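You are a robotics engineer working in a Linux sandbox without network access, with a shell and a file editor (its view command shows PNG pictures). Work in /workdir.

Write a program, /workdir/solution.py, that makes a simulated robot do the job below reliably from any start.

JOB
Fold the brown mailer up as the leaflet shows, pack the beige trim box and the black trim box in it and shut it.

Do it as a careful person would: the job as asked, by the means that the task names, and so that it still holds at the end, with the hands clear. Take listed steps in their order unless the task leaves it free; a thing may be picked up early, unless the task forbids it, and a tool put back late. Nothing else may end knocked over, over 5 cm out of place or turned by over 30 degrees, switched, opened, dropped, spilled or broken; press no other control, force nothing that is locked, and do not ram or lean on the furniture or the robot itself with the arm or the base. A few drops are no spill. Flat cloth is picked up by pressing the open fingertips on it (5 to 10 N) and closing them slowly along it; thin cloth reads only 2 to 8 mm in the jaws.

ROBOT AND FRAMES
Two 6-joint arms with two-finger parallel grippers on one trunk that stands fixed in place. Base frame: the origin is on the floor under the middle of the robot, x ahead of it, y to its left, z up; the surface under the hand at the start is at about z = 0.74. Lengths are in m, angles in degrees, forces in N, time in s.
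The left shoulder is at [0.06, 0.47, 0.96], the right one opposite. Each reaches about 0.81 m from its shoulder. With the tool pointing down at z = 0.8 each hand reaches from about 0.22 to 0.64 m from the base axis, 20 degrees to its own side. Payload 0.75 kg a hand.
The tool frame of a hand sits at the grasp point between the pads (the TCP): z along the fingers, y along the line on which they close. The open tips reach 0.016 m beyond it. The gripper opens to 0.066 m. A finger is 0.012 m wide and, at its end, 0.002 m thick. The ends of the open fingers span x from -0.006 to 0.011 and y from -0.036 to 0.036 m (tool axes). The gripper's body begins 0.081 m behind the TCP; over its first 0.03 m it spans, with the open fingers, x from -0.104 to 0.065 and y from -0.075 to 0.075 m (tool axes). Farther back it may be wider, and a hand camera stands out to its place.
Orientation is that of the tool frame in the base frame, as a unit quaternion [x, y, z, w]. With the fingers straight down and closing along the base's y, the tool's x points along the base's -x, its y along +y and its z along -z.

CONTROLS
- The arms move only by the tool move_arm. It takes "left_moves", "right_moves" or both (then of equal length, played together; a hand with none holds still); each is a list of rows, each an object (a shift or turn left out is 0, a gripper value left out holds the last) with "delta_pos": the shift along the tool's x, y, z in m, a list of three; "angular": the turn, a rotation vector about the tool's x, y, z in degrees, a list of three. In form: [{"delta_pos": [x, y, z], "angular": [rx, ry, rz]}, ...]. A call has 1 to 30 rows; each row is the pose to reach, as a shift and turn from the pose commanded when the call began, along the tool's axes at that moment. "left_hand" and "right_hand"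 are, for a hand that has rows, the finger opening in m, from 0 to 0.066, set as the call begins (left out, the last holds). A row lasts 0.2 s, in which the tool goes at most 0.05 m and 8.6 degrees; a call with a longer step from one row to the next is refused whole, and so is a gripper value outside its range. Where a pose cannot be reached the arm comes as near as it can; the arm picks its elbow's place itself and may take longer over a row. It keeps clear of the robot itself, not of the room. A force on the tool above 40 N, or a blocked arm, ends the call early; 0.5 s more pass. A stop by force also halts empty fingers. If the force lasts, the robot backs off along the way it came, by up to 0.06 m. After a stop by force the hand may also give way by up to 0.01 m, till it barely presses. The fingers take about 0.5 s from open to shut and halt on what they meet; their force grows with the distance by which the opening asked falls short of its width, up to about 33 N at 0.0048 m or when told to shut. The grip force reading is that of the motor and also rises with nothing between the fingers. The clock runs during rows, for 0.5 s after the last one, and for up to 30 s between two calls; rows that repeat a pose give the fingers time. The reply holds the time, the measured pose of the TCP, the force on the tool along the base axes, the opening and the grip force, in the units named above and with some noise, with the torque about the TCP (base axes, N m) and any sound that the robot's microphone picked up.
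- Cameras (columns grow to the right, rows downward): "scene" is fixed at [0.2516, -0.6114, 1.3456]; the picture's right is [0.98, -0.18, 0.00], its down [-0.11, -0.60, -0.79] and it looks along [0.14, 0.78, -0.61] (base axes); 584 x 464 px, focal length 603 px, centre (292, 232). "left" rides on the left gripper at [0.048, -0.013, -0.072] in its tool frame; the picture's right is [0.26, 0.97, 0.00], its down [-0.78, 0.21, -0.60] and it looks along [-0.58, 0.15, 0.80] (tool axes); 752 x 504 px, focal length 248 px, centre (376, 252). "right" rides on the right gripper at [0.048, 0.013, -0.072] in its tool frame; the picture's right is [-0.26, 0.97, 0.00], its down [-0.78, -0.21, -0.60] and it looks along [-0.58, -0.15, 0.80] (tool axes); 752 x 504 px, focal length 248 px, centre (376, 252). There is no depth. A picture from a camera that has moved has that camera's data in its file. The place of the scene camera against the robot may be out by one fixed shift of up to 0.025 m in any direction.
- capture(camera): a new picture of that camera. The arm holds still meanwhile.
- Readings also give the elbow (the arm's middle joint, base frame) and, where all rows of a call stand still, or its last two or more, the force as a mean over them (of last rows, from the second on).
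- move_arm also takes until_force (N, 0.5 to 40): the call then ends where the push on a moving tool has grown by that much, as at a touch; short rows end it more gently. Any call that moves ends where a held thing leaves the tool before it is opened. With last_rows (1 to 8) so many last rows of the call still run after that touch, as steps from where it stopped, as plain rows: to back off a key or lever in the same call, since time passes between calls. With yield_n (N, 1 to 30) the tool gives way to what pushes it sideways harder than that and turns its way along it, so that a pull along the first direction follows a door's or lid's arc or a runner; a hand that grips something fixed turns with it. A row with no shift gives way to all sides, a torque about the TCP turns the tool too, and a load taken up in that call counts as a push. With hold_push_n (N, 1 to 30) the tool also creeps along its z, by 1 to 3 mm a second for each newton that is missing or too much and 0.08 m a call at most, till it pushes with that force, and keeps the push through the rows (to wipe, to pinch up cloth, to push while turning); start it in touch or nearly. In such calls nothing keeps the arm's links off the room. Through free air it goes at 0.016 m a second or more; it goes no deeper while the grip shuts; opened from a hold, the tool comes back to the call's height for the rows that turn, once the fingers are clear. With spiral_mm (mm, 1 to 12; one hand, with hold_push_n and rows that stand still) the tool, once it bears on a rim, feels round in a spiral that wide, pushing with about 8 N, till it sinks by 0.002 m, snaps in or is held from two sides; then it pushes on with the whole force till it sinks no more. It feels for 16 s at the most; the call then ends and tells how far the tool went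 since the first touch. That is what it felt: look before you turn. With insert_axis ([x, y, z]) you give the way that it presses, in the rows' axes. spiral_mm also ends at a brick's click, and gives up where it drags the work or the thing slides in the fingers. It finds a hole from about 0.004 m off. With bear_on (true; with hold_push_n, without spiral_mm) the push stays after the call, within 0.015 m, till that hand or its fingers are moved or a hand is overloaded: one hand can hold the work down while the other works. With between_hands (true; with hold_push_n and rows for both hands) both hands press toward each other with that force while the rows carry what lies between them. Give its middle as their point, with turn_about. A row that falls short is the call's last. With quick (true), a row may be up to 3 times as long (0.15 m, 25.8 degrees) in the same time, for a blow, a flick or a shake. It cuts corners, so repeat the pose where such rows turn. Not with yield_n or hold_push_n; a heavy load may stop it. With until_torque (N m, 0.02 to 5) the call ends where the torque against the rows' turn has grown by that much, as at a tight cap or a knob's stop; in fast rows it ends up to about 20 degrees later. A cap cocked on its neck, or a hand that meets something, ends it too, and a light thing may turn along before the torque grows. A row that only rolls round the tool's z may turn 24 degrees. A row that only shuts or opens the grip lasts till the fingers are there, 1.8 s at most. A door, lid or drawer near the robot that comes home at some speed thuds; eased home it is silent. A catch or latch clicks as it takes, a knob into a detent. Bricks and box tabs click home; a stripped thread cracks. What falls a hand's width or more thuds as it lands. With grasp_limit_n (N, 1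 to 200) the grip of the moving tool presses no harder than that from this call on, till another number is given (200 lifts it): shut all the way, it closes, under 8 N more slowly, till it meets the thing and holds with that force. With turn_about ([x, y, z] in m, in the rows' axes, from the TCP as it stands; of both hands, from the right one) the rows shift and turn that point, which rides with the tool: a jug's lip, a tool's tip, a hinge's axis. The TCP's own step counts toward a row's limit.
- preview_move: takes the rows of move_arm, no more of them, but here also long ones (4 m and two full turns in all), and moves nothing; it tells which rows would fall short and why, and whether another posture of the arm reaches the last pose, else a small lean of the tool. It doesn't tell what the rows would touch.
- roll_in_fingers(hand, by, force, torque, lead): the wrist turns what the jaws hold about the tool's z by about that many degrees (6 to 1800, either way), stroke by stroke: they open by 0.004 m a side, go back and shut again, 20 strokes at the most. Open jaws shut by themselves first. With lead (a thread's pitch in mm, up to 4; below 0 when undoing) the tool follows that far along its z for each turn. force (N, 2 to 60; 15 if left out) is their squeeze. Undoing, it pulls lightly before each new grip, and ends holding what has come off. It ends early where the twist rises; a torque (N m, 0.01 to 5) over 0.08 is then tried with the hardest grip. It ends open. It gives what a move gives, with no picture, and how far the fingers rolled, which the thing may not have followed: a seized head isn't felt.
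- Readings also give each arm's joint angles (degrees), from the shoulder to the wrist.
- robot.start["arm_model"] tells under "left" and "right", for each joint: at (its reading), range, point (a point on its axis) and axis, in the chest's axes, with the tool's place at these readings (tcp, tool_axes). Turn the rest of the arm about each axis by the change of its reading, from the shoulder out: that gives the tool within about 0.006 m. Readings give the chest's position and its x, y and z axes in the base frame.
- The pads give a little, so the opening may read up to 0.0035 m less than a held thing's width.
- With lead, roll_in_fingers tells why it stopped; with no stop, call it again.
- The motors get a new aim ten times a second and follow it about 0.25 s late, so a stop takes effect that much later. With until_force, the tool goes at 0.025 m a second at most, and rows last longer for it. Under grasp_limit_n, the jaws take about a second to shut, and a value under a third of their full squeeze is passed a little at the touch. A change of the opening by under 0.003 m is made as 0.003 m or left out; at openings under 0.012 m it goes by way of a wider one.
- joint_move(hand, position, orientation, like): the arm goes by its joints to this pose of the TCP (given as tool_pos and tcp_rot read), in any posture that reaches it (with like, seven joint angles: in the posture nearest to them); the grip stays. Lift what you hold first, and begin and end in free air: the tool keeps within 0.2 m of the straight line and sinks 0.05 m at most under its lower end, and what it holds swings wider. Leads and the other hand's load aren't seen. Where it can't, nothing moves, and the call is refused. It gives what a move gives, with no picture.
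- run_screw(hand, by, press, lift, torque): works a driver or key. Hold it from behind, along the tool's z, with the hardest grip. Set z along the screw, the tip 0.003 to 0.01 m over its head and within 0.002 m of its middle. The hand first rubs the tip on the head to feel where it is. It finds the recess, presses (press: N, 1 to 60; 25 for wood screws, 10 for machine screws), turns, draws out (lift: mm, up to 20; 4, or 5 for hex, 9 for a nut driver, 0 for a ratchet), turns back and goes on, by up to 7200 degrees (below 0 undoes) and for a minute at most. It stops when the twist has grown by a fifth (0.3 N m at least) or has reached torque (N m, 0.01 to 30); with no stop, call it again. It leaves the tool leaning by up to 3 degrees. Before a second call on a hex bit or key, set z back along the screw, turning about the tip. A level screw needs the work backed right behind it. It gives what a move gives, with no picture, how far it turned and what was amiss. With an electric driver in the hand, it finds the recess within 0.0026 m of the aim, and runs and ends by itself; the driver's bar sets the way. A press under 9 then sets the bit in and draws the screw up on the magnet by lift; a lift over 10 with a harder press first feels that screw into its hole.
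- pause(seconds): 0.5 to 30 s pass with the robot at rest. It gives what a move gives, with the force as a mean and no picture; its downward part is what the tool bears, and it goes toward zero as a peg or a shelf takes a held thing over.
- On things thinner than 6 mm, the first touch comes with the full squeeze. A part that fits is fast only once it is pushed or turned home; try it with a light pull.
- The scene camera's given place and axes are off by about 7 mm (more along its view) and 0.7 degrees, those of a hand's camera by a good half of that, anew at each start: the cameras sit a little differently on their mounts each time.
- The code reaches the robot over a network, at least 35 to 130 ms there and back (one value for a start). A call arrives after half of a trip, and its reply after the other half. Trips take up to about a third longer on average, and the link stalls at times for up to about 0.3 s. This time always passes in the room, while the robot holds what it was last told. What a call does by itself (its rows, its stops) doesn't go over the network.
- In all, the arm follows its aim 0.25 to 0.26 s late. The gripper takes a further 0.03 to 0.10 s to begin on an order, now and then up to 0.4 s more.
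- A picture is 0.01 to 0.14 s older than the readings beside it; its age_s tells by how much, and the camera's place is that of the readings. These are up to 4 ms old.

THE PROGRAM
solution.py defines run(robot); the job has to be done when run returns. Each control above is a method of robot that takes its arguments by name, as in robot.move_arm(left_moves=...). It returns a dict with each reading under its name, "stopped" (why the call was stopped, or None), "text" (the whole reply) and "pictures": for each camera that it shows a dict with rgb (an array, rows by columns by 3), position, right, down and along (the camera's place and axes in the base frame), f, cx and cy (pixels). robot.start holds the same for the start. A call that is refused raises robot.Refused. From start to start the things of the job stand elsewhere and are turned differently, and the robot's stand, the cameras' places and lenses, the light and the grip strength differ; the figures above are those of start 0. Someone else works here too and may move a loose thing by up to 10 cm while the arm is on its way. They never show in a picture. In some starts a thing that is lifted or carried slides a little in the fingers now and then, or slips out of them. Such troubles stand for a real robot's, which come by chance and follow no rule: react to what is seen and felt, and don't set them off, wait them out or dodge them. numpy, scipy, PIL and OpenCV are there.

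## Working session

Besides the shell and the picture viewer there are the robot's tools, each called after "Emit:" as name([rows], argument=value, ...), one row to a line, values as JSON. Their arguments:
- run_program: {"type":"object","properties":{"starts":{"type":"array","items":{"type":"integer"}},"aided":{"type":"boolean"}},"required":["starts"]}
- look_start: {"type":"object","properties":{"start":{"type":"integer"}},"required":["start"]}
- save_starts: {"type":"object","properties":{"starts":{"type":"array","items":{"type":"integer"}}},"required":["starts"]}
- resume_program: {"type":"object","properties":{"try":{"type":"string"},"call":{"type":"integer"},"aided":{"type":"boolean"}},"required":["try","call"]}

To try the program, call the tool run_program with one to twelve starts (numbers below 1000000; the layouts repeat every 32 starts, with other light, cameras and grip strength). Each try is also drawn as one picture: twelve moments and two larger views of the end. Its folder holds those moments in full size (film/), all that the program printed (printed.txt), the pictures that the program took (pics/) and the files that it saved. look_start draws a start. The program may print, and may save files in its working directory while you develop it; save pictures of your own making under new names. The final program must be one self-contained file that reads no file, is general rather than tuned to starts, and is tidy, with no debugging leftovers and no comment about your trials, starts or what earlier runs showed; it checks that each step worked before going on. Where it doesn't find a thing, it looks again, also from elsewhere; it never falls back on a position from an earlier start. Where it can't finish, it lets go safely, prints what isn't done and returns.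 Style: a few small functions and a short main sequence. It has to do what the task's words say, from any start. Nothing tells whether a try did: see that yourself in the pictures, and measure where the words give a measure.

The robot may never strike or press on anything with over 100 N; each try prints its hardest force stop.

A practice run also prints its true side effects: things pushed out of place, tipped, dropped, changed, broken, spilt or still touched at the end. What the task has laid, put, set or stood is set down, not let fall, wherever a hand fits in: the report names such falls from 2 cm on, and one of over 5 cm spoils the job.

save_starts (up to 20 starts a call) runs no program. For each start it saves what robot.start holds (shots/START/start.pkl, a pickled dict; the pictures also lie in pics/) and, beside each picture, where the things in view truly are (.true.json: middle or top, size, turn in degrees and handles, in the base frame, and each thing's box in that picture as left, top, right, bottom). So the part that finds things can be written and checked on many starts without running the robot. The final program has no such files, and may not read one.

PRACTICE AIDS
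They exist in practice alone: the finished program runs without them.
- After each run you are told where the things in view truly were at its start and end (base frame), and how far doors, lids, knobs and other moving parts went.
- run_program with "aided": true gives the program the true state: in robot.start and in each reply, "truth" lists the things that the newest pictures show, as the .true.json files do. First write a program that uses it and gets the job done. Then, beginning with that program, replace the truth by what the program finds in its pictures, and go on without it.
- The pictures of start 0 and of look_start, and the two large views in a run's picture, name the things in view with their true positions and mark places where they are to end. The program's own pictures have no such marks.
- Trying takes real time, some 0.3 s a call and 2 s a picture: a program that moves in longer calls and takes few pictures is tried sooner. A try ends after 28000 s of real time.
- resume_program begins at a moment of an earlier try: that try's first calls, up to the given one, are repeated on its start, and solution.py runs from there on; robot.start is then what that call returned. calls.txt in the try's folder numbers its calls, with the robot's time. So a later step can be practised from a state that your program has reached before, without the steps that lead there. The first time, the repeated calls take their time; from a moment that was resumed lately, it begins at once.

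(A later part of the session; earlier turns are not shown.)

Emit:
run_program(starts=[525,538,541,533,536,517,520,521,522,523,524,526])

```text
start 525: the program ran to its end; ended at 1658 s after 786 calls; force stops 0; side effects: none; picture: runs/130_start525/film.png
truly, at the start (base frame, m): brown mailer middle [0.311, 0.225, 0.741], turned -110.0 degrees; trim box middle [0.379, -0.127, 0.75], turned -168.0 degrees; brown mailer inside top [0.315, 0.224, 0.743], turned -110.0 degrees; trim box middle [0.517, -0.083, 0.75], turned 145.0 degrees; brown mailer left back ear middle [0.427, 0.299, 0.741], turned to 0.0 degrees (shut 90.0, open 0.0); brown mailer left outer wall middle [0.352, 0.338, 0.741], turned to -0.0 degrees (shut 90.0, open 0.0); brown mailer back wall middle [0.392, 0.196, 0.741], turned to -0.0 degrees (shut 90.0, open 0.0); brown mailer left wall top middle [0.364, 0.371, 0.741], turned to 0.0 degrees (shut 90.0, open 0.0); brown mailer right inner wall middle [0.247, 0.047, 0.741], turned to 0.0 degrees (shut 90.0, open 0.0); brown mailer right back ear middle [0.353, 0.094, 0.741], turned to 0.0 degrees (shut 90.0, open 0.0); brown mailer left lid wing middle [0.505, 0.262, 0.741], turned to 0.0 degrees (shut 90.0, open 0.0); brown mailer right lid wing middle [0.436, 0.073, 0.741], turned to 0.0 degrees (shut 90.0, open 0.0); brown mailer left inner wall middle [0.375, 0.403, 0.741], turned to 0.0 degrees (shut 90.0, open 0.0); brown mailer right wall top middle [0.258, 0.08, 0.741], turned to 0.0 degrees (shut 90.0, open 0.0); brown mailer lid middle [0.47, 0.168, 0.741], turned to -0.0 degrees (shut 90.0, open 0.0); brown mailer left front ear middle [0.269, 0.356, 0.741], turned to -0.0 degrees (shut 90.0, open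 0.0)
truly, at the end (base frame, m): brown mailer left wall top middle [0.383, 0.224, 0.805], turned to 89.6 degrees (shut 90.0, open 0.0); brown mailer right wall top middle [0.369, 0.054, 0.805], turned to 90.1 degrees (shut 90.0, open 0.0); brown mailer left outer wall middle [0.383, 0.227, 0.773], turned to 89.6 degrees (shut 90.0, open 0.0); brown mailer right outer wall middle [0.369, 0.05, 0.773], turned to 89.6 degrees (shut 90.0, open 0.0); brown mailer left lid wing middle [0.383, 0.213, 0.779], turned to 94.7 degrees (shut 90.0, open 0.0); brown mailer left inner wall middle [0.382, 0.22, 0.774], turned to 89.8 degrees (shut 90.0, open 0.0); brown mailer right lid wing middle [0.371, 0.063, 0.779], turned to 93.4 degrees (shut 90.0, open 0.0); brown mailer right inner wall middle [0.369, 0.058, 0.774], turned to 89.3 degrees (shut 90.0, open 0.0); brown mailer lid middle [0.376, 0.139, 0.802], turned to 91.3 degrees (shut 90.0, open 0.0); brown mailer front wall middle [0.322, 0.143, 0.773], turned to 89.3 degrees (shut 90.0, open 0.0); brown mailer tuck flap middle [0.325, 0.143, 0.772], turned to 88.3 degrees (shut 90.0, open 0.0); brown mailer back wall middle [0.429, 0.134, 0.773], turned to 91.1 degrees (shut 90.0, open 0.0); leather swatch middle [0.301, 0.64, 0.758], turned -90.0 degrees; leather swatch middle [0.379, 0.64, 0.758], turned -90.0 degrees; leather swatch middle [0.223, 0.64, 0.758], turned -90.0 degrees; swatch rest middle [0.34, 0.64, 0.748], turned -90.0 degrees
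truly, parts that move: brown mailer left back ear turns from 90 (shut) to 0 (open) degrees: 0 at the start, -30.6 to 167.1 on the way, 89.5 at the end; brown mailer left outer wall turns from 90 (shut) to 0 (open) degrees: -0 at the start, -0.1 to 90.6 on the way, 89.6 at the end; brown mailer back wall turns from 90 (shut) to 0 (open) degrees: -0 at the start, -0 to 148.9 on the way, 91.1 at the end; brown mailer left wall top turns from 90 (shut) to 0 (open) degrees: 0 at the start, -0.3 to 99.1 on the way, 89.6 at the end; brown mailer right inner wall turns from 90 (shut) to 0 (open) degrees: 0 at the start, 0 to 109.9 on the way, 89.3 at the end; brown mailer right back ear turns from 90 (shut) to 0 (open) degrees: 0 at the start, -30 to 158.5 on the way, 89.5 at the end; brown mailer left lid wing turns from 90 (shut) to 0 (open) degrees: 0 at the start, 0 to 168.4 on the way, 94.7 at the end; brown mailer right lid wing turns from 90 (shut) to 0 (open) degrees: 0 at the start, 0 to 166.7 on the way, 93.4 at the end
The mailer is shut.

start 538: the program ran to its end; ended at 1730 s after 843 calls; force stops 0; side effects: none; picture: runs/130_start538/film.png
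truly, at the start (base frame, m): brown mailer middle [0.293, 0.254, 0.741], turned -103.0 degrees; trim box middle [0.306, -0.128, 0.75], turned -74.0 degrees; brown mailer inside top [0.297, 0.253, 0.743], turned -103.0 degrees; trim box middle [0.419, -0.083, 0.75], turned -80.0 degrees; brown mailer right inner wall middle [0.25, 0.07, 0.741], turned to 0.0 degrees (shut 90.0, open 0.0); brown mailer right wall top middle [0.257, 0.103, 0.741], turned to 0.0 degrees (shut 90.0, open 0.0); brown mailer left wall top middle [0.329, 0.405, 0.741], turned to 0.0 degrees (shut 90.0, open 0.0); brown mailer left inner wall middle [0.337, 0.438, 0.741], turned to 0.0 degrees (shut 90.0, open 0.0); brown mailer left outer wall middle [0.321, 0.371, 0.741], turned to -0.0 degrees (shut 90.0, open 0.0); brown mailer left back ear middle [0.4, 0.34, 0.741], turned to 0.0 degrees (shut 90.0, open 0.0); brown mailer right outer wall middle [0.266, 0.137, 0.741], turned to -0.0 degrees (shut 90.0, open 0.0); brown mailer right back ear middle [0.35, 0.129, 0.741], turned to 0.0 degrees (shut 90.0, open 0.0); brown mailer left front ear middle [0.236, 0.379, 0.741], turned to -0.0 degrees (shut 90.0, open 0.0); brown mailer left lid wing middle [0.481, 0.312, 0.741], turned to 0.0 degrees (shut 90.0, open 0.0); brown mailer right lid wing middle [0.435, 0.117, 0.741], turned to 0.0 degrees (shut 90.0, open 0.0); brown mailer back wall middle [0.377, 0.234, 0.741], turned to -0.0 degrees (shut 90.0, open 0.0)
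truly, at the end (base frame, m): brown mailer right wall top middle [0.357, 0.05, 0.805], turned to 89.7 degrees (shut 90.0, open 0.0); brown mailer left wall top middle [0.369, 0.22, 0.805], turned to 85.6 degrees (shut 90.0, open 0.0); brown mailer right outer wall middle [0.357, 0.047, 0.773], turned to 89.6 degrees (shut 90.0, open 0.0); brown mailer left outer wall middle [0.369, 0.224, 0.773], turned to 89.6 degrees (shut 90.0, open 0.0); brown mailer right lid wing middle [0.359, 0.06, 0.779], turned to 93.0 degrees (shut 90.0, open 0.0); brown mailer left lid wing middle [0.37, 0.21, 0.779], turned to 94.2 degrees (shut 90.0, open 0.0); brown mailer right inner wall middle [0.357, 0.054, 0.774], turned to 89.6 degrees (shut 90.0, open 0.0); brown mailer left inner wall middle [0.369, 0.217, 0.774], turned to 93.7 degrees (shut 90.0, open 0.0); brown mailer lid middle [0.363, 0.135, 0.802], turned to 91.5 degrees (shut 90.0, open 0.0); brown mailer front wall middle [0.309, 0.139, 0.773], turned to 89.4 degrees (shut 90.0, open 0.0); brown mailer tuck flap middle [0.312, 0.139, 0.772], turned to 88.1 degrees (shut 90.0, open 0.0); brown mailer back wall middle [0.416, 0.132, 0.773], turned to 91.0 degrees (shut 90.0, open 0.0); leather swatch middle [0.301, 0.64, 0.758], turned -90.0 degrees; leather swatch middle [0.223, 0.64, 0.758], turned -90.0 degrees; leather swatch middle [0.379, 0.64, 0.758], turned -90.0 degrees; swatch rest middle [0.34, 0.64, 0.748], turned -90.0 degrees
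truly, parts that move: brown mailer right inner wall turns from 90 (shut) to 0 (open) degrees: 0 at the start, 0 to 108 on the way, 89.6 at the end; brown mailer right wall top turns from 90 (shut) to 0 (open) degrees: 0 at the start, -0.1 to 97.6 on the way, 89.7 at the end; brown mailer left wall top turns from 90 (shut) to 0 (open) degrees: 0 at the start, -0.2 to 98.8 on the way, 85.6 at the end; brown mailer left inner wall turns from 90 (shut) to 0 (open) degrees: 0 at the start, 0 to 109.6 on the way, 93.7 at the end; brown mailer left outer wall turns from 90 (shut) to 0 (open) degrees: -0 at the start, -0.1 to 90.6 on the way, 89.6 at the end; brown mailer left back ear turns from 90 (shut) to 0 (open) degrees: 0 at the start, -25.8 to 165.5 on the way, 89.5 at the end; brown mailer right outer wall turns from 90 (shut) to 0 (open) degrees: -0 at the start, -0.1 to 90.9 on the way, 89.6 at the end; brown mailer right back ear turns from 90 (shut) to 0 (open) degrees: 0 at the start, -25 to 159.5 on the way, 89.5 at the end
set_aside: stopped in row 6 (right hand): the held thing left the tool; the commanded pose is now the measured one
The mailer is shut.

start 541: the program ran to its end; ended at 1713 s after 833 calls; force stops 0; side effects: none; picture: runs/130_start541/film.png
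truly, at the start (base frame, m): brown mailer middle [0.276, 0.192, 0.741], turned -100.0 degrees; trim box middle [0.524, 0.013, 0.75], turned 52.0 degrees; brown mailer inside top [0.28, 0.191, 0.743], turned -100.0 degrees; trim box middle [0.479, -0.134, 0.75], turned 50.0 degrees; brown mailer right back ear middle [0.34, 0.071, 0.741], turned to 0.0 degrees (shut 90.0, open 0.0); brown mailer right inner wall middle [0.243, 0.006, 0.741], turned to 0.0 degrees (shut 90.0, open 0.0); brown mailer right lid wing middle [0.426, 0.064, 0.741], turned to 0.0 degrees (shut 90.0, open 0.0); brown mailer right wall top middle [0.249, 0.04, 0.741], turned to 0.0 degrees (shut 90.0, open 0.0); brown mailer right outer wall middle [0.255, 0.074, 0.741], turned to -0.0 degrees (shut 90.0, open 0.0); brown mailer left back ear middle [0.377, 0.285, 0.741], turned to 0.0 degrees (shut 90.0, open 0.0); brown mailer left lid wing middle [0.46, 0.262, 0.741], turned to 0.0 degrees (shut 90.0, open 0.0); brown mailer left inner wall middle [0.308, 0.378, 0.741], turned to 0.0 degrees (shut 90.0, open 0.0); brown mailer left wall top middle [0.302, 0.345, 0.741], turned to 0.0 degrees (shut 90.0, open 0.0); brown mailer left outer wall middle [0.296, 0.31, 0.741], turned to -0.0 degrees (shut 90.0, open 0.0); brown mailer back wall middle [0.36, 0.177, 0.741], turned to -0.0 degrees (shut 90.0, open 0.0); brown mailer lid middle [0.443, 0.163, 0.741], turned to -0.0 degrees (shut 90.0, open 0.0)
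truly, at the end (base frame, m): brown mailer right wall top middle [0.37, 0.047, 0.804], turned to 90.6 degrees (shut 90.0, open 0.0); brown mailer left wall top middle [0.385, 0.217, 0.805], turned to 90.3 degrees (shut 90.0, open 0.0); brown mailer right outer wall middle [0.37, 0.044, 0.773], turned to 89.6 degrees (shut 90.0, open 0.0); brown mailer right lid wing middle [0.372, 0.058, 0.779], turned to 97.0 degrees (shut 90.0, open 0.0); brown mailer right inner wall middle [0.37, 0.051, 0.773], turned to 88.7 degrees (shut 90.0, open 0.0); brown mailer left outer wall middle [0.385, 0.22, 0.773], turned to 89.6 degrees (shut 90.0, open 0.0); brown mailer left lid wing middle [0.385, 0.206, 0.779], turned to 97.0 degrees (shut 90.0, open 0.0); brown mailer left inner wall middle [0.385, 0.213, 0.774], turned to 89.1 degrees (shut 90.0, open 0.0); brown mailer lid middle [0.378, 0.132, 0.802], turned to 91.4 degrees (shut 90.0, open 0.0); brown mailer front wall middle [0.323, 0.137, 0.773], turned to 89.3 degrees (shut 90.0, open 0.0); brown mailer tuck flap middle [0.326, 0.137, 0.772], turned to 88.2 degrees (shut 90.0, open 0.0); brown mailer back wall middle [0.431, 0.127, 0.773], turned to 91.0 degrees (shut 90.0, open 0.0); leather swatch middle [0.301, 0.64, 0.758], turned -90.0 degrees; leather swatch middle [0.223, 0.64, 0.758], turned -90.0 degrees; leather swatch middle [0.379, 0.64, 0.758], turned -90.0 degrees; swatch rest middle [0.34, 0.64, 0.748], turned -90.0 degrees
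truly, parts that move: brown mailer right back ear turns from 90 (shut) to 0 (open) degrees: 0 at the start, -26.4 to 163.5 on the way, 89.5 at the end; brown mailer right inner wall turns from 90 (shut) to 0 (open) degrees: 0 at the start, 0 to 107.9 on the way, 88.7 at the end; brown mailer right lid wing turns from 90 (shut) to 0 (open) degrees: 0 at the start, 0 to 168 on the way, 97 at the end; brown mailer right wall top turns from 90 (shut) to 0 (open) degrees: 0 at the start, -0.1 to 96.7 on the way, 90.6 at the end; brown mailer right outer wall turns from 90 (shut) to 0 (open) degrees: -0 at the start, -0.1 to 91.1 on the way, 89.6 at the end; brown mailer left back ear turns from 90 (shut) to 0 (open) degrees: 0 at the start, -27.1 to 167.5 on the way, 89.5 at the end; brown mailer left lid wing turns from 90 (shut) to 0 (open) degrees: 0 at the start, 0 to 167.7 on the way, 97 at the end; brown mailer left inner wall turns from 90 (shut) to 0 (open) degrees: 0 at the start, 0 to 109.2 on the way, 89.1 at the end
set_aside: the box had to be drawn nearer first
set_aside: the box had to be drawn nearer first
The mailer is shut.

start 533: the program ran to its end; ended at 1529 s after 730 calls; force stops 0; side effects: none; picture: runs/130_start533/film.png
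truly, at the start (base frame, m): brown mailer middle [0.328, 0.049, 0.741], turned -63.0 degrees; trim box middle [0.407, -0.302, 0.75], turned -152.0 degrees; brown mailer inside top [0.332, 0.051, 0.743], turned -63.0 degrees; trim box middle [0.58, -0.131, 0.75], turned -148.0 degrees; brown mailer right inner wall middle [0.415, -0.119, 0.741], turned to 0.0 degrees (shut 90.0, open 0.0); brown mailer right wall top middle [0.399, -0.089, 0.741], turned to 0.0 degrees (shut 90.0, open 0.0); brown mailer right front ear middle [0.303, -0.086, 0.741], turned to -0.0 degrees (shut 90.0, open 0.0); brown mailer right outer wall middle [0.383, -0.058, 0.741], turned to -0.0 degrees (shut 90.0, open 0.0); brown mailer right back ear middle [0.453, -0.009, 0.741], turned to 0.0 degrees (shut 90.0, open 0.0); brown mailer left outer wall middle [0.274, 0.156, 0.741], turned to -0.0 degrees (shut 90.0, open 0.0); brown mailer left front ear middle [0.204, 0.107, 0.741], turned to -0.0 degrees (shut 90.0, open 0.0); brown mailer front wall middle [0.253, 0.01, 0.741], turned to 0.0 degrees (shut 90.0, open 0.0); brown mailer left wall top middle [0.258, 0.187, 0.741], turned to 0.0 degrees (shut 90.0, open 0.0); brown mailer left back ear middle [0.354, 0.184, 0.741], turned to 0.0 degrees (shut 90.0, open 0.0); brown mailer back wall middle [0.405, 0.088, 0.741], turned to -0.0 degrees (shut 90.0, open 0.0); brown mailer left inner wall middle [0.242, 0.217, 0.741], turned to 0.0 degrees (shut 90.0, open 0.0)
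truly, at the end (base frame, m): brown mailer right wall top middle [0.375, -0.046, 0.805], turned to 89.7 degrees (shut 90.0, open 0.0); brown mailer left wall top middle [0.379, 0.124, 0.805], turned to 89.8 degrees (shut 90.0, open 0.0); brown mailer right outer wall middle [0.375, -0.05, 0.773], turned to 89.6 degrees (shut 90.0, open 0.0); brown mailer right lid wing middle [0.377, -0.037, 0.779], turned to 94.1 degrees (shut 90.0, open 0.0); brown mailer left outer wall middle [0.379, 0.127, 0.773], turned to 89.6 degrees (shut 90.0, open 0.0); brown mailer right inner wall middle [0.375, -0.043, 0.774], turned to 89.7 degrees (shut 90.0, open 0.0); brown mailer left lid wing middle [0.38, 0.114, 0.779], turned to 95.0 degrees (shut 90.0, open 0.0); brown mailer left inner wall middle [0.379, 0.12, 0.774], turned to 89.6 degrees (shut 90.0, open 0.0); brown mailer lid middle [0.377, 0.039, 0.802], turned to 91.3 degrees (shut 90.0, open 0.0); brown mailer front wall middle [0.323, 0.04, 0.773], turned to 89.3 degrees (shut 90.0, open 0.0); leather swatch middle [0.273, 0.49, 0.758], turned -90.0 degrees; leather swatch middle [0.351, 0.49, 0.758], turned -90.0 degrees; swatch rest middle [0.39, 0.49, 0.748], turned -90.0 degrees; leather swatch middle [0.429, 0.49, 0.758], turned -90.0 degrees; leather swatch middle [0.507, 0.49, 0.758], turned -90.0 degrees
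truly, parts that move: brown mailer right inner wall turns from 90 (shut) to 0 (open) degrees: 0 at the start, 0 to 109.6 on the way, 89.7 at the end; brown mailer right wall top turns from 90 (shut) to 0 (open) degrees: 0 at the start, -0.1 to 93.6 on the way, 89.7 at the end; brown mailer right front ear turns from 90 (shut) to 0 (open) degrees: -0 at the start, -9.2 to 164.6 on the way, 89.5 at the end; brown mailer right outer wall turns from 90 (shut) to 0 (open) degrees: -0 at the start, -0.1 to 91.2 on the way, 89.6 at the end; brown mailer right back ear turns from 90 (shut) to 0 (open) degrees: 0 at the start, -25.2 to 162.9 on the way, 89.5 at the end; brown mailer left outer wall turns from 90 (shut) to 0 (open) degrees: -0 at the start, -0 to 90.6 on the way, 89.6 at the end; brown mailer left front ear turns from 90 (shut) to 0 (open) degrees: -0 at the start, -10.9 to 165 on the way, 89.5 at the end; brown mailer front wall turns from 90 (shut) to 0 (open) degrees: 0 at the start, 0 to 139.4 on the way, 89.3 at the end
The mailer is shut.

start 536: the program ran to its end; ended at 1611 s after 804 calls; force stops 0; side effects: none; picture: runs/130_start536/film.png
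truly, at the start (base frame, m): brown mailer middle [0.327, 0.186, 0.741], turned -81.0 degrees; trim box middle [0.351, -0.183, 0.75], turned -160.0 degrees; brown mailer inside top [0.331, 0.187, 0.743], turned -81.0 degrees; trim box middle [0.54, 0.015, 0.75], turned 161.0 degrees; brown mailer right inner wall middle [0.356, -0.001, 0.741], turned to 0.0 degrees (shut 90.0, open 0.0); brown mailer right wall top middle [0.351, 0.033, 0.741], turned to 0.0 degrees (shut 90.0, open 0.0); brown mailer right front ear middle [0.261, 0.066, 0.741], turned to -0.0 degrees (shut 90.0, open 0.0); brown mailer right outer wall middle [0.346, 0.068, 0.741], turned to -0.0 degrees (shut 90.0, open 0.0); brown mailer right back ear middle [0.427, 0.092, 0.741], turned to 0.0 degrees (shut 90.0, open 0.0); brown mailer left back ear middle [0.393, 0.307, 0.741], turned to 0.0 degrees (shut 90.0, open 0.0); brown mailer back wall middle [0.411, 0.2, 0.741], turned to -0.0 degrees (shut 90.0, open 0.0); brown mailer left lid wing middle [0.479, 0.312, 0.741], turned to 0.0 degrees (shut 90.0, open 0.0); brown mailer lid middle [0.494, 0.213, 0.741], turned to -0.0 degrees (shut 90.0, open 0.0); brown mailer front wall middle [0.243, 0.173, 0.741], turned to 0.0 degrees (shut 90.0, open 0.0); brown mailer left outer wall middle [0.308, 0.305, 0.741], turned to -0.0 degrees (shut 90.0, open 0.0); brown mailer left wall top middle [0.303, 0.339, 0.741], turned to 0.0 degrees (shut 90.0, open 0.0)
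truly, at the end (base frame, m): brown mailer right wall top middle [0.367, 0.003, 0.804], turned to 91.6 degrees (shut 90.0, open 0.0); brown mailer left wall top middle [0.376, 0.173, 0.804], turned to 90.6 degrees (shut 90.0, open 0.0); brown mailer right outer wall middle [0.366, -0.001, 0.773], turned to 89.6 degrees (shut 90.0, open 0.0); brown mailer left outer wall middle [0.376, 0.176, 0.773], turned to 89.6 degrees (shut 90.0, open 0.0); brown mailer right lid wing middle [0.368, 0.014, 0.779], turned to 97.4 degrees (shut 90.0, open 0.0); brown mailer right inner wall middle [0.367, 0.006, 0.773], turned to 87.7 degrees (shut 90.0, open 0.0); brown mailer left lid wing middle [0.376, 0.162, 0.779], turned to 96.3 degrees (shut 90.0, open 0.0); brown mailer left inner wall middle [0.375, 0.169, 0.773], turned to 88.8 degrees (shut 90.0, open 0.0); brown mailer lid middle [0.371, 0.088, 0.802], turned to 91.3 degrees (shut 90.0, open 0.0); brown mailer front wall middle [0.317, 0.091, 0.773], turned to 89.3 degrees (shut 90.0, open 0.0); brown mailer tuck flap middle [0.32, 0.09, 0.772], turned to 88.3 degrees (shut 90.0, open 0.0); brown mailer back wall middle [0.424, 0.085, 0.773], turned to 91.1 degrees (shut 90.0, open 0.0); leather swatch middle [0.273, 0.59, 0.758], turned -90.0 degrees; swatch rest middle [0.39, 0.59, 0.748], turned -90.0 degrees; leather swatch middle [0.429, 0.59, 0.758], turned -90.0 degrees; leather swatch middle [0.507, 0.59, 0.758], turned -90.0 degrees
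truly, parts that move: brown mailer right inner wall turns from 90 (shut) to 0 (open) degrees: 0 at the start, 0 to 107.1 on the way, 87.7 at the end; brown mailer right wall top turns from 90 (shut) to 0 (open) degrees: 0 at the start, -0.1 to 92.7 on the way, 91.6 at the end; brown mailer right front ear turns from 90 (shut) to 0 (open) degrees: -0 at the start, -14.1 to 164.1 on the way, 89.6 at the end; brown mailer right outer wall turns from 90 (shut) to 0 (open) degrees: -0 at the start, -0.1 to 91 on the way, 89.6 at the end; brown mailer right back ear turns from 90 (shut) to 0 (open) degrees: 0 at the start, -27.8 to 166 on the way, 89.6 at the end; brown mailer left back ear turns from 90 (shut) to 0 (open) degrees: 0 at the start, -27.9 to 167.9 on the way, 89.5 at the end; brown mailer back wall turns from 90 (shut) to 0 (open) degrees: -0 at the start, -0 to 148.2 on the way, 91.1 at the end; brown mailer left lid wing turns from 90 (shut) to 0 (open) degrees: 0 at the start, 0 to 167.4 on the way, 96.3 at the end
set_aside: the box had to be drawn nearer first
The mailer is shut.

start 517: the program ran to its end; ended at 1585 s after 784 calls; force stops 0; side effects: none; picture: runs/130_start517/film.png
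truly, at the start (base frame, m): brown mailer middle [0.348, 0.153, 0.741], turned -80.0 degrees; trim box middle [0.457, -0.207, 0.75], turned 89.0 degrees; brown mailer inside top [0.352, 0.154, 0.743], turned -80.0 degrees; trim box middle [0.517, -0.063, 0.75], turned 147.0 degrees; brown mailer right inner wall middle [0.381, -0.033, 0.741], turned to 0.0 degrees (shut 90.0, open 0.0); brown mailer right wall top middle [0.375, 0.001, 0.741], turned to 0.0 degrees (shut 90.0, open 0.0); brown mailer right outer wall middle [0.369, 0.035, 0.741], turned to -0.0 degrees (shut 90.0, open 0.0); brown mailer right front ear middle [0.284, 0.032, 0.741], turned to -0.0 degrees (shut 90.0, open 0.0); brown mailer front wall middle [0.264, 0.139, 0.741], turned to 0.0 degrees (shut 90.0, open 0.0); brown mailer right back ear middle [0.45, 0.06, 0.741], turned to 0.0 degrees (shut 90.0, open 0.0); brown mailer back wall middle [0.433, 0.168, 0.741], turned to -0.0 degrees (shut 90.0, open 0.0); brown mailer left front ear middle [0.247, 0.246, 0.741], turned to -0.0 degrees (shut 90.0, open 0.0); brown mailer left outer wall middle [0.328, 0.271, 0.741], turned to -0.0 degrees (shut 90.0, open 0.0); brown mailer left wall top middle [0.322, 0.306, 0.741], turned to 0.0 degrees (shut 90.0, open 0.0); brown mailer left back ear middle [0.413, 0.275, 0.741], turned to 0.0 degrees (shut 90.0, open 0.0); brown mailer left inner wall middle [0.316, 0.339, 0.741], turned to 0.0 degrees (shut 90.0, open 0.0)
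truly, at the end (base frame, m): brown mailer right wall top middle [0.366, 0.002, 0.805], turned to 90.0 degrees (shut 90.0, open 0.0); brown mailer left wall top middle [0.369, 0.172, 0.805], turned to 90.0 degrees (shut 90.0, open 0.0); brown mailer right outer wall middle [0.366, -0.002, 0.773], turned to 89.6 degrees (shut 90.0, open 0.0); brown mailer left outer wall middle [0.369, 0.175, 0.773], turned to 89.6 degrees (shut 90.0, open 0.0); brown mailer right lid wing middle [0.367, 0.012, 0.779], turned to 94.4 degrees (shut 90.0, open 0.0); brown mailer right inner wall middle [0.366, 0.005, 0.774], turned to 89.3 degrees (shut 90.0, open 0.0); brown mailer left lid wing middle [0.37, 0.161, 0.779], turned to 95.7 degrees (shut 90.0, open 0.0); brown mailer left inner wall middle [0.369, 0.168, 0.774], turned to 89.4 degrees (shut 90.0, open 0.0); brown mailer lid middle [0.368, 0.087, 0.802], turned to 91.3 degrees (shut 90.0, open 0.0); brown mailer front wall middle [0.313, 0.088, 0.773], turned to 89.2 degrees (shut 90.0, open 0.0); brown mailer back wall middle [0.421, 0.086, 0.773], turned to 91.1 degrees (shut 90.0, open 0.0); leather swatch middle [0.323, 0.59, 0.758], turned -90.0 degrees; swatch rest middle [0.44, 0.59, 0.748], turned -90.0 degrees; leather swatch middle [0.557, 0.59, 0.758], turned -90.0 degrees
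truly, parts that move: brown mailer right inner wall turns from 90 (shut) to 0 (open) degrees: 0 at the start, 0 to 110.1 on the way, 89.3 at the end; brown mailer right wall top turns from 90 (shut) to 0 (open) degrees: 0 at the start, -0.3 to 97.4 on the way, 90 at the end; brown mailer right outer wall turns from 90 (shut) to 0 (open) degrees: -0 at the start, -0.1 to 90.8 on the way, 89.6 at the end; brown mailer right front ear turns from 90 (shut) to 0 (open) degrees: -0 at the start, -14.7 to 164.7 on the way, 89.5 at the end; brown mailer front wall turns from 90 (shut) to 0 (open) degrees: 0 at the start, 0 to 142 on the way, 89.2 at the end; brown mailer right back ear turns from 90 (shut) to 0 (open) degrees: 0 at the start, -24.5 to 162.4 on the way, 89.5 at the end; brown mailer back wall turns from 90 (shut) to 0 (open) degrees: -0 at the start, -0 to 146.8 on the way, 91.1 at the end; brown mailer left front ear turns from 90 (shut) to 0 (open) degrees: -0 at the start, -17.2 to 166.6 on the way, 89.5 at the end
The mailer is shut.

start 520: the program ran to its end; ended at 1743 s after 830 calls; force stops 0; side effects: none; picture: runs/130_start520/film.png
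truly, at the start (base frame, m): brown mailer middle [0.422, 0.2, 0.741], turned -85.0 degrees; trim box middle [0.629, -0.15, 0.75], turned -124.0 degrees; brown mailer inside top [0.426, 0.2, 0.743], turned -85.0 degrees; trim box middle [0.507, -0.065, 0.75], turned 72.0 degrees; brown mailer front wall middle [0.337, 0.193, 0.741], turned to 0.0 degrees (shut 90.0, open 0.0); brown mailer left front ear middle [0.329, 0.302, 0.741], turned to -0.0 degrees (shut 90.0, open 0.0); brown mailer left outer wall middle [0.412, 0.32, 0.741], turned to -0.0 degrees (shut 90.0, open 0.0); brown mailer left wall top middle [0.41, 0.354, 0.741], turned to 0.0 degrees (shut 90.0, open 0.0); brown mailer right front ear middle [0.347, 0.085, 0.741], turned to -0.0 degrees (shut 90.0, open 0.0); brown mailer back wall middle [0.507, 0.207, 0.741], turned to -0.0 degrees (shut 90.0, open 0.0); medium strap bundle middle [0.69, -0.54, 0.978], turned -2.0 degrees; brown mailer left inner wall middle [0.407, 0.388, 0.741], turned to 0.0 degrees (shut 90.0, open 0.0); brown mailer left back ear middle [0.497, 0.315, 0.741], turned to 0.0 degrees (shut 90.0, open 0.0); brown mailer right outer wall middle [0.432, 0.08, 0.741], turned to -0.0 degrees (shut 90.0, open 0.0); brown mailer right wall top middle [0.435, 0.046, 0.741], turned to 0.0 degrees (shut 90.0, open 0.0); brown mailer right back ear middle [0.515, 0.098, 0.741], turned to 0.0 degrees (shut 90.0, open 0.0)
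truly, at the end (base frame, m): brown mailer right wall top middle [0.372, 0.003, 0.805], turned to 89.7 degrees (shut 90.0, open 0.0); brown mailer left wall top middle [0.378, 0.174, 0.805], turned to 90.3 degrees (shut 90.0, open 0.0); brown mailer right outer wall middle [0.372, 0.0, 0.773], turned to 89.6 degrees (shut 90.0, open 0.0); brown mailer left outer wall middle [0.378, 0.177, 0.773], turned to 89.6 degrees (shut 90.0, open 0.0); brown mailer right lid wing middle [0.374, 0.012, 0.779], turned to 92.4 degrees (shut 90.0, open 0.0); brown mailer left lid wing middle [0.379, 0.163, 0.779], turned to 95.8 degrees (shut 90.0, open 0.0); brown mailer right inner wall middle [0.373, 0.007, 0.774], turned to 89.6 degrees (shut 90.0, open 0.0); brown mailer left inner wall middle [0.378, 0.17, 0.774], turned to 89.1 degrees (shut 90.0, open 0.0); brown mailer lid middle [0.376, 0.089, 0.802], turned to 91.3 degrees (shut 90.0, open 0.0); brown mailer front wall middle [0.321, 0.09, 0.773], turned to 89.2 degrees (shut 90.0, open 0.0); brown mailer back wall middle [0.429, 0.087, 0.773], turned to 91.1 degrees (shut 90.0, open 0.0); leather swatch middle [0.323, 0.59, 0.758], turned -90.0 degrees; leather swatch middle [0.401, 0.59, 0.758], turned -90.0 degrees; swatch rest middle [0.44, 0.59, 0.748], turned -90.0 degrees; leather swatch middle [0.479, 0.59, 0.758], turned -90.0 degrees; leather swatch middle [0.557, 0.59, 0.758], turned -90.0 degrees
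truly, parts that move: brown mailer front wall turns from 90 (shut) to 0 (open) degrees: 0 at the start, 0 to 142.1 on the way, 89.2 at the end; brown mailer left front ear turns from 90 (shut) to 0 (open) degrees: -0 at the start, -17.2 to 165.2 on the way, 89.5 at the end; brown mailer left outer wall turns from 90 (shut) to 0 (open) degrees: -0 at the start, -0.1 to 90.7 on the way, 89.6 at the end; brown mailer left wall top turns from 90 (shut) to 0 (open) degrees: 0 at the start, -0.2 to 99 on the way, 90.3 at the end; brown mailer right front ear turns from 90 (shut) to 0 (open) degrees: -0 at the start, -14.8 to 164.8 on the way, 89.5 at the end; brown mailer back wall turns from 90 (shut) to 0 (open) degrees: -0 at the start, -0 to 147 on the way, 91.1 at the end; brown mailer left inner wall turns from 90 (shut) to 0 (open) degrees: 0 at the start, 0 to 105.8 on the way, 89.1 at the end; brown mailer left back ear turns from 90 (shut) to 0 (open) degrees: 0 at the start, -25.7 to 172 on the way, 89.5 at the end
set_aside: the box had to be drawn nearer first
set_aside: the box had to be drawn nearer first
set_aside: the box had to be drawn nearer first
The mailer is shut.

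start 521: the program ran to its end; ended at 1636 s after 808 calls; force stops 0; side effects: none; picture: runs/130_start521/film.png
truly, at the start (base frame, m): brown mailer middle [0.322, 0.083, 0.741], turned -81.0 degrees; trim box middle [0.277, -0.191, 0.75], turned -19.0 degrees; brown mailer inside top [0.326, 0.084, 0.743], turned -81.0 degrees; trim box middle [0.493, -0.132, 0.75], turned -99.0 degrees; brown mailer right inner wall middle [0.352, -0.104, 0.741], turned to 0.0 degrees (shut 90.0, open 0.0); brown mailer right wall top middle [0.347, -0.07, 0.741], turned to 0.0 degrees (shut 90.0, open 0.0); brown mailer right outer wall middle [0.341, -0.035, 0.741], turned to -0.0 degrees (shut 90.0, open 0.0); brown mailer back wall middle [0.407, 0.097, 0.741], turned to -0.0 degrees (shut 90.0, open 0.0); brown mailer left outer wall middle [0.303, 0.202, 0.741], turned to -0.0 degrees (shut 90.0, open 0.0); brown mailer right back ear middle [0.422, -0.011, 0.741], turned to 0.0 degrees (shut 90.0, open 0.0); brown mailer left back ear middle [0.388, 0.204, 0.741], turned to 0.0 degrees (shut 90.0, open 0.0); brown mailer right front ear middle [0.256, -0.037, 0.741], turned to -0.0 degrees (shut 90.0, open 0.0); brown mailer front wall middle [0.238, 0.07, 0.741], turned to 0.0 degrees (shut 90.0, open 0.0); brown mailer left wall top middle [0.298, 0.236, 0.741], turned to 0.0 degrees (shut 90.0, open 0.0); brown mailer left front ear middle [0.222, 0.177, 0.741], turned to -0.0 degrees (shut 90.0, open 0.0); brown mailer left inner wall middle [0.293, 0.27, 0.741], turned to 0.0 degrees (shut 90.0, open 0.0)
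truly, at the end (base frame, m): brown mailer right wall top middle [0.365, 0.003, 0.805], turned to 90.3 degrees (shut 90.0, open 0.0); brown mailer left wall top middle [0.376, 0.173, 0.805], turned to 90.0 degrees (shut 90.0, open 0.0); brown mailer right outer wall middle [0.365, 0.0, 0.773], turned to 89.6 degrees (shut 90.0, open 0.0); brown mailer left outer wall middle [0.376, 0.176, 0.773], turned to 89.6 degrees (shut 90.0, open 0.0); brown mailer right lid wing middle [0.367, 0.012, 0.779], turned to 92.7 degrees (shut 90.0, open 0.0); brown mailer right inner wall middle [0.365, 0.007, 0.774], turned to 89.0 degrees (shut 90.0, open 0.0); brown mailer left lid wing middle [0.376, 0.163, 0.779], turned to 95.4 degrees (shut 90.0, open 0.0); brown mailer left inner wall middle [0.375, 0.169, 0.774], turned to 89.3 degrees (shut 90.0, open 0.0); brown mailer lid middle [0.371, 0.088, 0.802], turned to 91.3 degrees (shut 90.0, open 0.0); brown mailer front wall middle [0.316, 0.091, 0.773], turned to 89.3 degrees (shut 90.0, open 0.0); brown mailer tuck flap middle [0.319, 0.091, 0.772], turned to 88.3 degrees (shut 90.0, open 0.0); brown mailer back wall middle [0.424, 0.085, 0.773], turned to 91.1 degrees (shut 90.0, open 0.0); leather swatch middle [0.273, 0.59, 0.758], turned -90.0 degrees; swatch rest middle [0.39, 0.59, 0.748], turned -90.0 degrees; leather swatch middle [0.429, 0.59, 0.758], turned -90.0 degrees; leather swatch middle [0.507, 0.59, 0.758], turned -90.0 degrees
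truly, parts that move: brown mailer right inner wall turns from 90 (shut) to 0 (open) degrees: 0 at the start, 0 to 109.3 on the way, 89 at the end; brown mailer right wall top turns from 90 (shut) to 0 (open) degrees: 0 at the start, -0.1 to 92.6 on the way, 90.3 at the end; brown mailer right outer wall turns from 90 (shut) to 0 (open) degrees: -0 at the start, -0.1 to 91 on the way, 89.6 at the end; brown mailer back wall turns from 90 (shut) to 0 (open) degrees: -0 at the start, -0 to 148.1 on the way, 91.1 at the end; brown mailer left outer wall turns from 90 (shut) to 0 (open) degrees: -0 at the start, -0.1 to 90.6 on the way, 89.6 at the end; brown mailer right back ear turns from 90 (shut) to 0 (open) degrees: 0 at the start, -27.8 to 165.3 on the way, 89.5 at the end; brown mailer left back ear turns from 90 (shut) to 0 (open) degrees: 0 at the start, -27.8 to 163.2 on the way, 89.5 at the end; brown mailer right front ear turns from 90 (shut) to 0 (open) degrees: -0 at the start, -12 to 164.1 on the way, 89.5 at the end
pack_box: the box is not in the jaws
pack_box: the box had to be drawn nearer first
The mailer is shut.

start 522: the program ran to its end; ended at 1683 s after 797 calls; force stops 0; side effects: none; picture: runs/130_start522/film.png
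truly, at the start (base frame, m): brown mailer middle [0.282, 0.125, 0.741], turned -121.0 degrees; trim box middle [0.501, -0.251, 0.75], turned 128.0 degrees; brown mailer inside top [0.286, 0.123, 0.743], turned -121.0 degrees; trim box middle [0.342, -0.176, 0.75], turned 48.0 degrees; brown mailer right lid wing middle [0.376, -0.048, 0.741], turned to 0.0 degrees (shut 90.0, open 0.0); brown mailer right back ear middle [0.298, -0.011, 0.741], turned to 0.0 degrees (shut 90.0, open 0.0); brown mailer front wall middle [0.209, 0.169, 0.741], turned to 0.0 degrees (shut 90.0, open 0.0); brown mailer tuck flap middle [0.496, -0.004, 0.741], turned to -0.0 degrees (shut 90.0, open 0.0); brown mailer right outer wall middle [0.22, 0.022, 0.741], turned to -0.0 degrees (shut 90.0, open 0.0); brown mailer back wall middle [0.356, 0.081, 0.741], turned to -0.0 degrees (shut 90.0, open 0.0); brown mailer right front ear middle [0.154, 0.075, 0.741], turned to -0.0 degrees (shut 90.0, open 0.0); brown mailer right inner wall middle [0.185, -0.037, 0.741], turned to 0.0 degrees (shut 90.0, open 0.0); brown mailer lid middle [0.427, 0.038, 0.741], turned to -0.0 degrees (shut 90.0, open 0.0); brown mailer right wall top middle [0.202, -0.007, 0.741], turned to 0.0 degrees (shut 90.0, open 0.0); brown mailer left outer wall middle [0.344, 0.228, 0.741], turned to -0.0 degrees (shut 90.0, open 0.0); medium strap bundle middle [0.59, -0.48, 0.978], turned 2.0 degrees
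truly, at the end (base frame, m): brown mailer right wall top middle [0.372, -0.04, 0.804], turned to 90.7 degrees (shut 90.0, open 0.0); brown mailer left wall top middle [0.378, 0.13, 0.805], turned to 90.0 degrees (shut 90.0, open 0.0); brown mailer left outer wall middle [0.378, 0.133, 0.773], turned to 89.6 degrees (shut 90.0, open 0.0); brown mailer right outer wall middle [0.372, -0.044, 0.773], turned to 89.6 degrees (shut 90.0, open 0.0); brown mailer left lid wing middle [0.379, 0.118, 0.779], turned to 98.2 degrees (shut 90.0, open 0.0); brown mailer left inner wall middle [0.378, 0.126, 0.774], turned to 89.3 degrees (shut 90.0, open 0.0); brown mailer right lid wing middle [0.374, -0.029, 0.779], turned to 97.9 degrees (shut 90.0, open 0.0); brown mailer right inner wall middle [0.373, -0.036, 0.773], turned to 88.7 degrees (shut 90.0, open 0.0); brown mailer lid middle [0.375, 0.045, 0.802], turned to 91.3 degrees (shut 90.0, open 0.0); brown mailer front wall middle [0.321, 0.047, 0.773], turned to 89.3 degrees (shut 90.0, open 0.0); brown mailer back wall middle [0.429, 0.043, 0.773], turned to 91.1 degrees (shut 90.0, open 0.0); leather swatch middle [0.301, 0.54, 0.758], turned -90.0 degrees; leather swatch middle [0.223, 0.54, 0.758], turned -90.0 degrees; leather swatch middle [0.379, 0.54, 0.758], turned -90.0 degrees; swatch rest middle [0.34, 0.54, 0.748], turned -90.0 degrees; leather swatch middle [0.457, 0.54, 0.758], turned -90.0 degrees
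truly, parts that move: brown mailer right lid wing turns from 90 (shut) to 0 (open) degrees: 0 at the start, 0 to 167.9 on the way, 97.9 at the end; brown mailer right back ear turns from 90 (shut) to 0 (open) degrees: 0 at the start, -47.2 to 166.8 on the way, 89.5 at the end; brown mailer front wall turns from 90 (shut) to 0 (open) degrees: 0 at the start, 0 to 140.7 on the way, 89.3 at the end; brown mailer tuck flap turns from 90 (shut) to 0 (open) degrees: -0 at the start, -1.9 to 114.1 on the way, 88.3 at the end; brown mailer right outer wall turns from 90 (shut) to 0 (open) degrees: -0 at the start, -0.1 to 90.7 on the way, 89.6 at the end; brown mailer back wall turns from 90 (shut) to 0 (open) degrees: -0 at the start, -0 to 153.3 on the way, 91.1 at the end; brown mailer right front ear turns from 90 (shut) to 0 (open) degrees: -0 at the start, -12 to 164.8 on the way, 89.5 at the end; brown mailer right inner wall turns from 90 (shut) to 0 (open) degrees: 0 at the start, 0 to 110.7 on the way, 88.7 at the end
pack_box: the box had to be drawn nearer first
The mailer is shut.

start 523: the program ran to its end; ended at 1550 s after 785 calls; force stops 0; side effects: none; picture: runs/130_start523/film.png
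truly, at the start (base frame, m): brown mailer middle [0.296, 0.089, 0.741], turned -114.0 degrees; trim box middle [0.347, -0.278, 0.75], turned -159.0 degrees; brown mailer inside top [0.3, 0.088, 0.743], turned -114.0 degrees; trim box middle [0.344, -0.18, 0.75], turned 18.0 degrees; brown mailer back wall middle [0.375, 0.055, 0.741], turned to -0.0 degrees (shut 90.0, open 0.0); brown mailer left back ear middle [0.417, 0.155, 0.741], turned to 0.0 degrees (shut 90.0, open 0.0); brown mailer left outer wall middle [0.344, 0.199, 0.741], turned to -0.0 degrees (shut 90.0, open 0.0); brown mailer front wall middle [0.218, 0.123, 0.741], turned to 0.0 degrees (shut 90.0, open 0.0); brown mailer left wall top middle [0.358, 0.231, 0.741], turned to 0.0 degrees (shut 90.0, open 0.0); brown mailer lid middle [0.451, 0.021, 0.741], turned to -0.0 degrees (shut 90.0, open 0.0); brown mailer left front ear middle [0.263, 0.223, 0.741], turned to -0.0 degrees (shut 90.0, open 0.0); brown mailer right back ear middle [0.329, -0.044, 0.741], turned to 0.0 degrees (shut 90.0, open 0.0); brown mailer left lid wing middle [0.492, 0.113, 0.741], turned to 0.0 degrees (shut 90.0, open 0.0); brown mailer right outer wall middle [0.248, -0.021, 0.741], turned to -0.0 degrees (shut 90.0, open 0.0); brown mailer left inner wall middle [0.372, 0.262, 0.741], turned to 0.0 degrees (shut 90.0, open 0.0); brown mailer right inner wall middle [0.22, -0.084, 0.741], turned to 0.0 degrees (shut 90.0, open 0.0)
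truly, at the end (base frame, m): brown mailer right wall top middle [0.38, -0.05, 0.804], turned to 91.4 degrees (shut 90.0, open 0.0); brown mailer left wall top middle [0.381, 0.12, 0.805], turned to 89.9 degrees (shut 90.0, open 0.0); brown mailer right outer wall middle [0.38, -0.054, 0.773], turned to 89.6 degrees (shut 90.0, open 0.0); brown mailer left outer wall middle [0.381, 0.123, 0.773], turned to 89.6 degrees (shut 90.0, open 0.0); brown mailer right lid wing middle [0.381, -0.04, 0.779], turned to 94.2 degrees (shut 90.0, open 0.0); brown mailer left lid wing middle [0.382, 0.111, 0.779], turned to 92.8 degrees (shut 90.0, open 0.0); brown mailer right inner wall middle [0.38, -0.047, 0.773], turned to 87.9 degrees (shut 90.0, open 0.0); brown mailer left inner wall middle [0.381, 0.116, 0.774], turned to 89.4 degrees (shut 90.0, open 0.0); brown mailer lid middle [0.381, 0.035, 0.802], turned to 91.3 degrees (shut 90.0, open 0.0); brown mailer front wall middle [0.326, 0.035, 0.773], turned to 89.3 degrees (shut 90.0, open 0.0); brown mailer tuck flap middle [0.329, 0.035, 0.772], turned to 88.3 degrees (shut 90.0, open 0.0); leather swatch middle [0.301, 0.49, 0.758], turned -90.0 degrees; brown mailer back wall middle [0.434, 0.035, 0.773], turned to 91.1 degrees (shut 90.0, open 0.0); leather swatch middle [0.379, 0.49, 0.758], turned -90.0 degrees; swatch rest middle [0.34, 0.49, 0.748], turned -90.0 degrees; leather swatch middle [0.223, 0.49, 0.758], turned -90.0 degrees
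truly, parts that move: brown mailer back wall turns from 90 (shut) to 0 (open) degrees: -0 at the start, -0 to 150.3 on the way, 91.1 at the end; brown mailer left back ear turns from 90 (shut) to 0 (open) degrees: 0 at the start, -35.8 to 166.8 on the way, 89.5 at the end; brown mailer left outer wall turns from 90 (shut) to 0 (open) degrees: -0 at the start, -0 to 90.6 on the way, 89.6 at the end; brown mailer front wall turns from 90 (shut) to 0 (open) degrees: 0 at the start, 0 to 138.4 on the way, 89.3 at the end; brown mailer left wall top turns from 90 (shut) to 0 (open) degrees: 0 at the start, -0.1 to 98.9 on the way, 89.9 at the end; brown mailer lid turns from 90 (shut) to 0 (open) degrees: -0 at the start, -8.7 to 91.3 on the way, 91.3 at the end; brown mailer left front ear turns from 90 (shut) to 0 (open) degrees: -0 at the start, -8.2 to 166.5 on the way, 89.5 at the end; brown mailer right back ear turns from 90 (shut) to 0 (open) degrees: 0 at the start, -35.6 to 160.2 on the way, 89.5 at the end
The mailer is shut.

start 524: the program ran to its end; ended at 1568 s after 792 calls; force stops 0; side effects: none; picture: runs/130_start524/film.png
truly, at the start (base frame, m): brown mailer middle [0.338, 0.08, 0.741], turned -84.0 degrees; trim box middle [0.431, -0.259, 0.75], turned 145.0 degrees; brown mailer inside top [0.342, 0.081, 0.743], turned -84.0 degrees; trim box middle [0.541, -0.118, 0.75], turned 164.0 degrees; brown mailer right inner wall middle [0.358, -0.108, 0.741], turned to 0.0 degrees (shut 90.0, open 0.0); brown mailer left outer wall middle [0.326, 0.2, 0.741], turned to -0.0 degrees (shut 90.0, open 0.0); brown mailer right wall top middle [0.354, -0.074, 0.741], turned to 0.0 degrees (shut 90.0, open 0.0); brown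 mailer left wall top middle [0.323, 0.234, 0.741], turned to 0.0 degrees (shut 90.0, open 0.0); brown mailer left back ear middle [0.411, 0.197, 0.741], turned to 0.0 degrees (shut 90.0, open 0.0); brown mailer left front ear middle [0.244, 0.18, 0.741], turned to -0.0 degrees (shut 90.0, open 0.0); brown mailer back wall middle [0.424, 0.089, 0.741], turned to -0.0 degrees (shut 90.0, open 0.0); brown mailer front wall middle [0.254, 0.071, 0.741], turned to 0.0 degrees (shut 90.0, open 0.0); brown mailer right outer wall middle [0.351, -0.039, 0.741], turned to -0.0 degrees (shut 90.0, open 0.0); brown mailer left inner wall middle [0.319, 0.268, 0.741], turned to 0.0 degrees (shut 90.0, open 0.0); brown mailer right back ear middle [0.433, -0.019, 0.741], turned to 0.0 degrees (shut 90.0, open 0.0); brown mailer right front ear middle [0.266, -0.037, 0.741], turned to -0.0 degrees (shut 90.0, open 0.0)
truly, at the end (base frame, m): brown mailer right wall top middle [0.38, -0.058, 0.804], turned to 91.7 degrees (shut 90.0, open 0.0); brown mailer left wall top middle [0.389, 0.112, 0.804], turned to 91.0 degrees (shut 90.0, open 0.0); brown mailer right outer wall middle [0.38, -0.061, 0.773], turned to 89.6 degrees (shut 90.0, open 0.0); brown mailer right lid wing middle [0.381, -0.048, 0.779], turned to 95.5 degrees (shut 90.0, open 0.0); brown mailer right inner wall middle [0.38, -0.054, 0.773], turned to 87.6 degrees (shut 90.0, open 0.0); brown mailer left outer wall middle [0.389, 0.116, 0.773], turned to 89.6 degrees (shut 90.0, open 0.0); brown mailer left lid wing middle [0.39, 0.102, 0.779], turned to 94.7 degrees (shut 90.0, open 0.0); brown mailer left inner wall middle [0.389, 0.108, 0.773], turned to 88.3 degrees (shut 90.0, open 0.0); brown mailer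 lid middle [0.385, 0.027, 0.802], turned to 91.3 degrees (shut 90.0, open 0.0); brown mailer front wall middle [0.33, 0.03, 0.773], turned to 89.2 degrees (shut 90.0, open 0.0); brown mailer back wall middle [0.438, 0.024, 0.773], turned to 91.1 degrees (shut 90.0, open 0.0); leather swatch middle [0.273, 0.54, 0.758], turned -90.0 degrees; leather swatch middle [0.351, 0.54, 0.758], turned -90.0 degrees; swatch rest middle [0.39, 0.54, 0.748], turned -90.0 degrees; leather swatch middle [0.429, 0.54, 0.758], turned -90.0 degrees; leather swatch middle [0.507, 0.54, 0.758], turned -90.0 degrees
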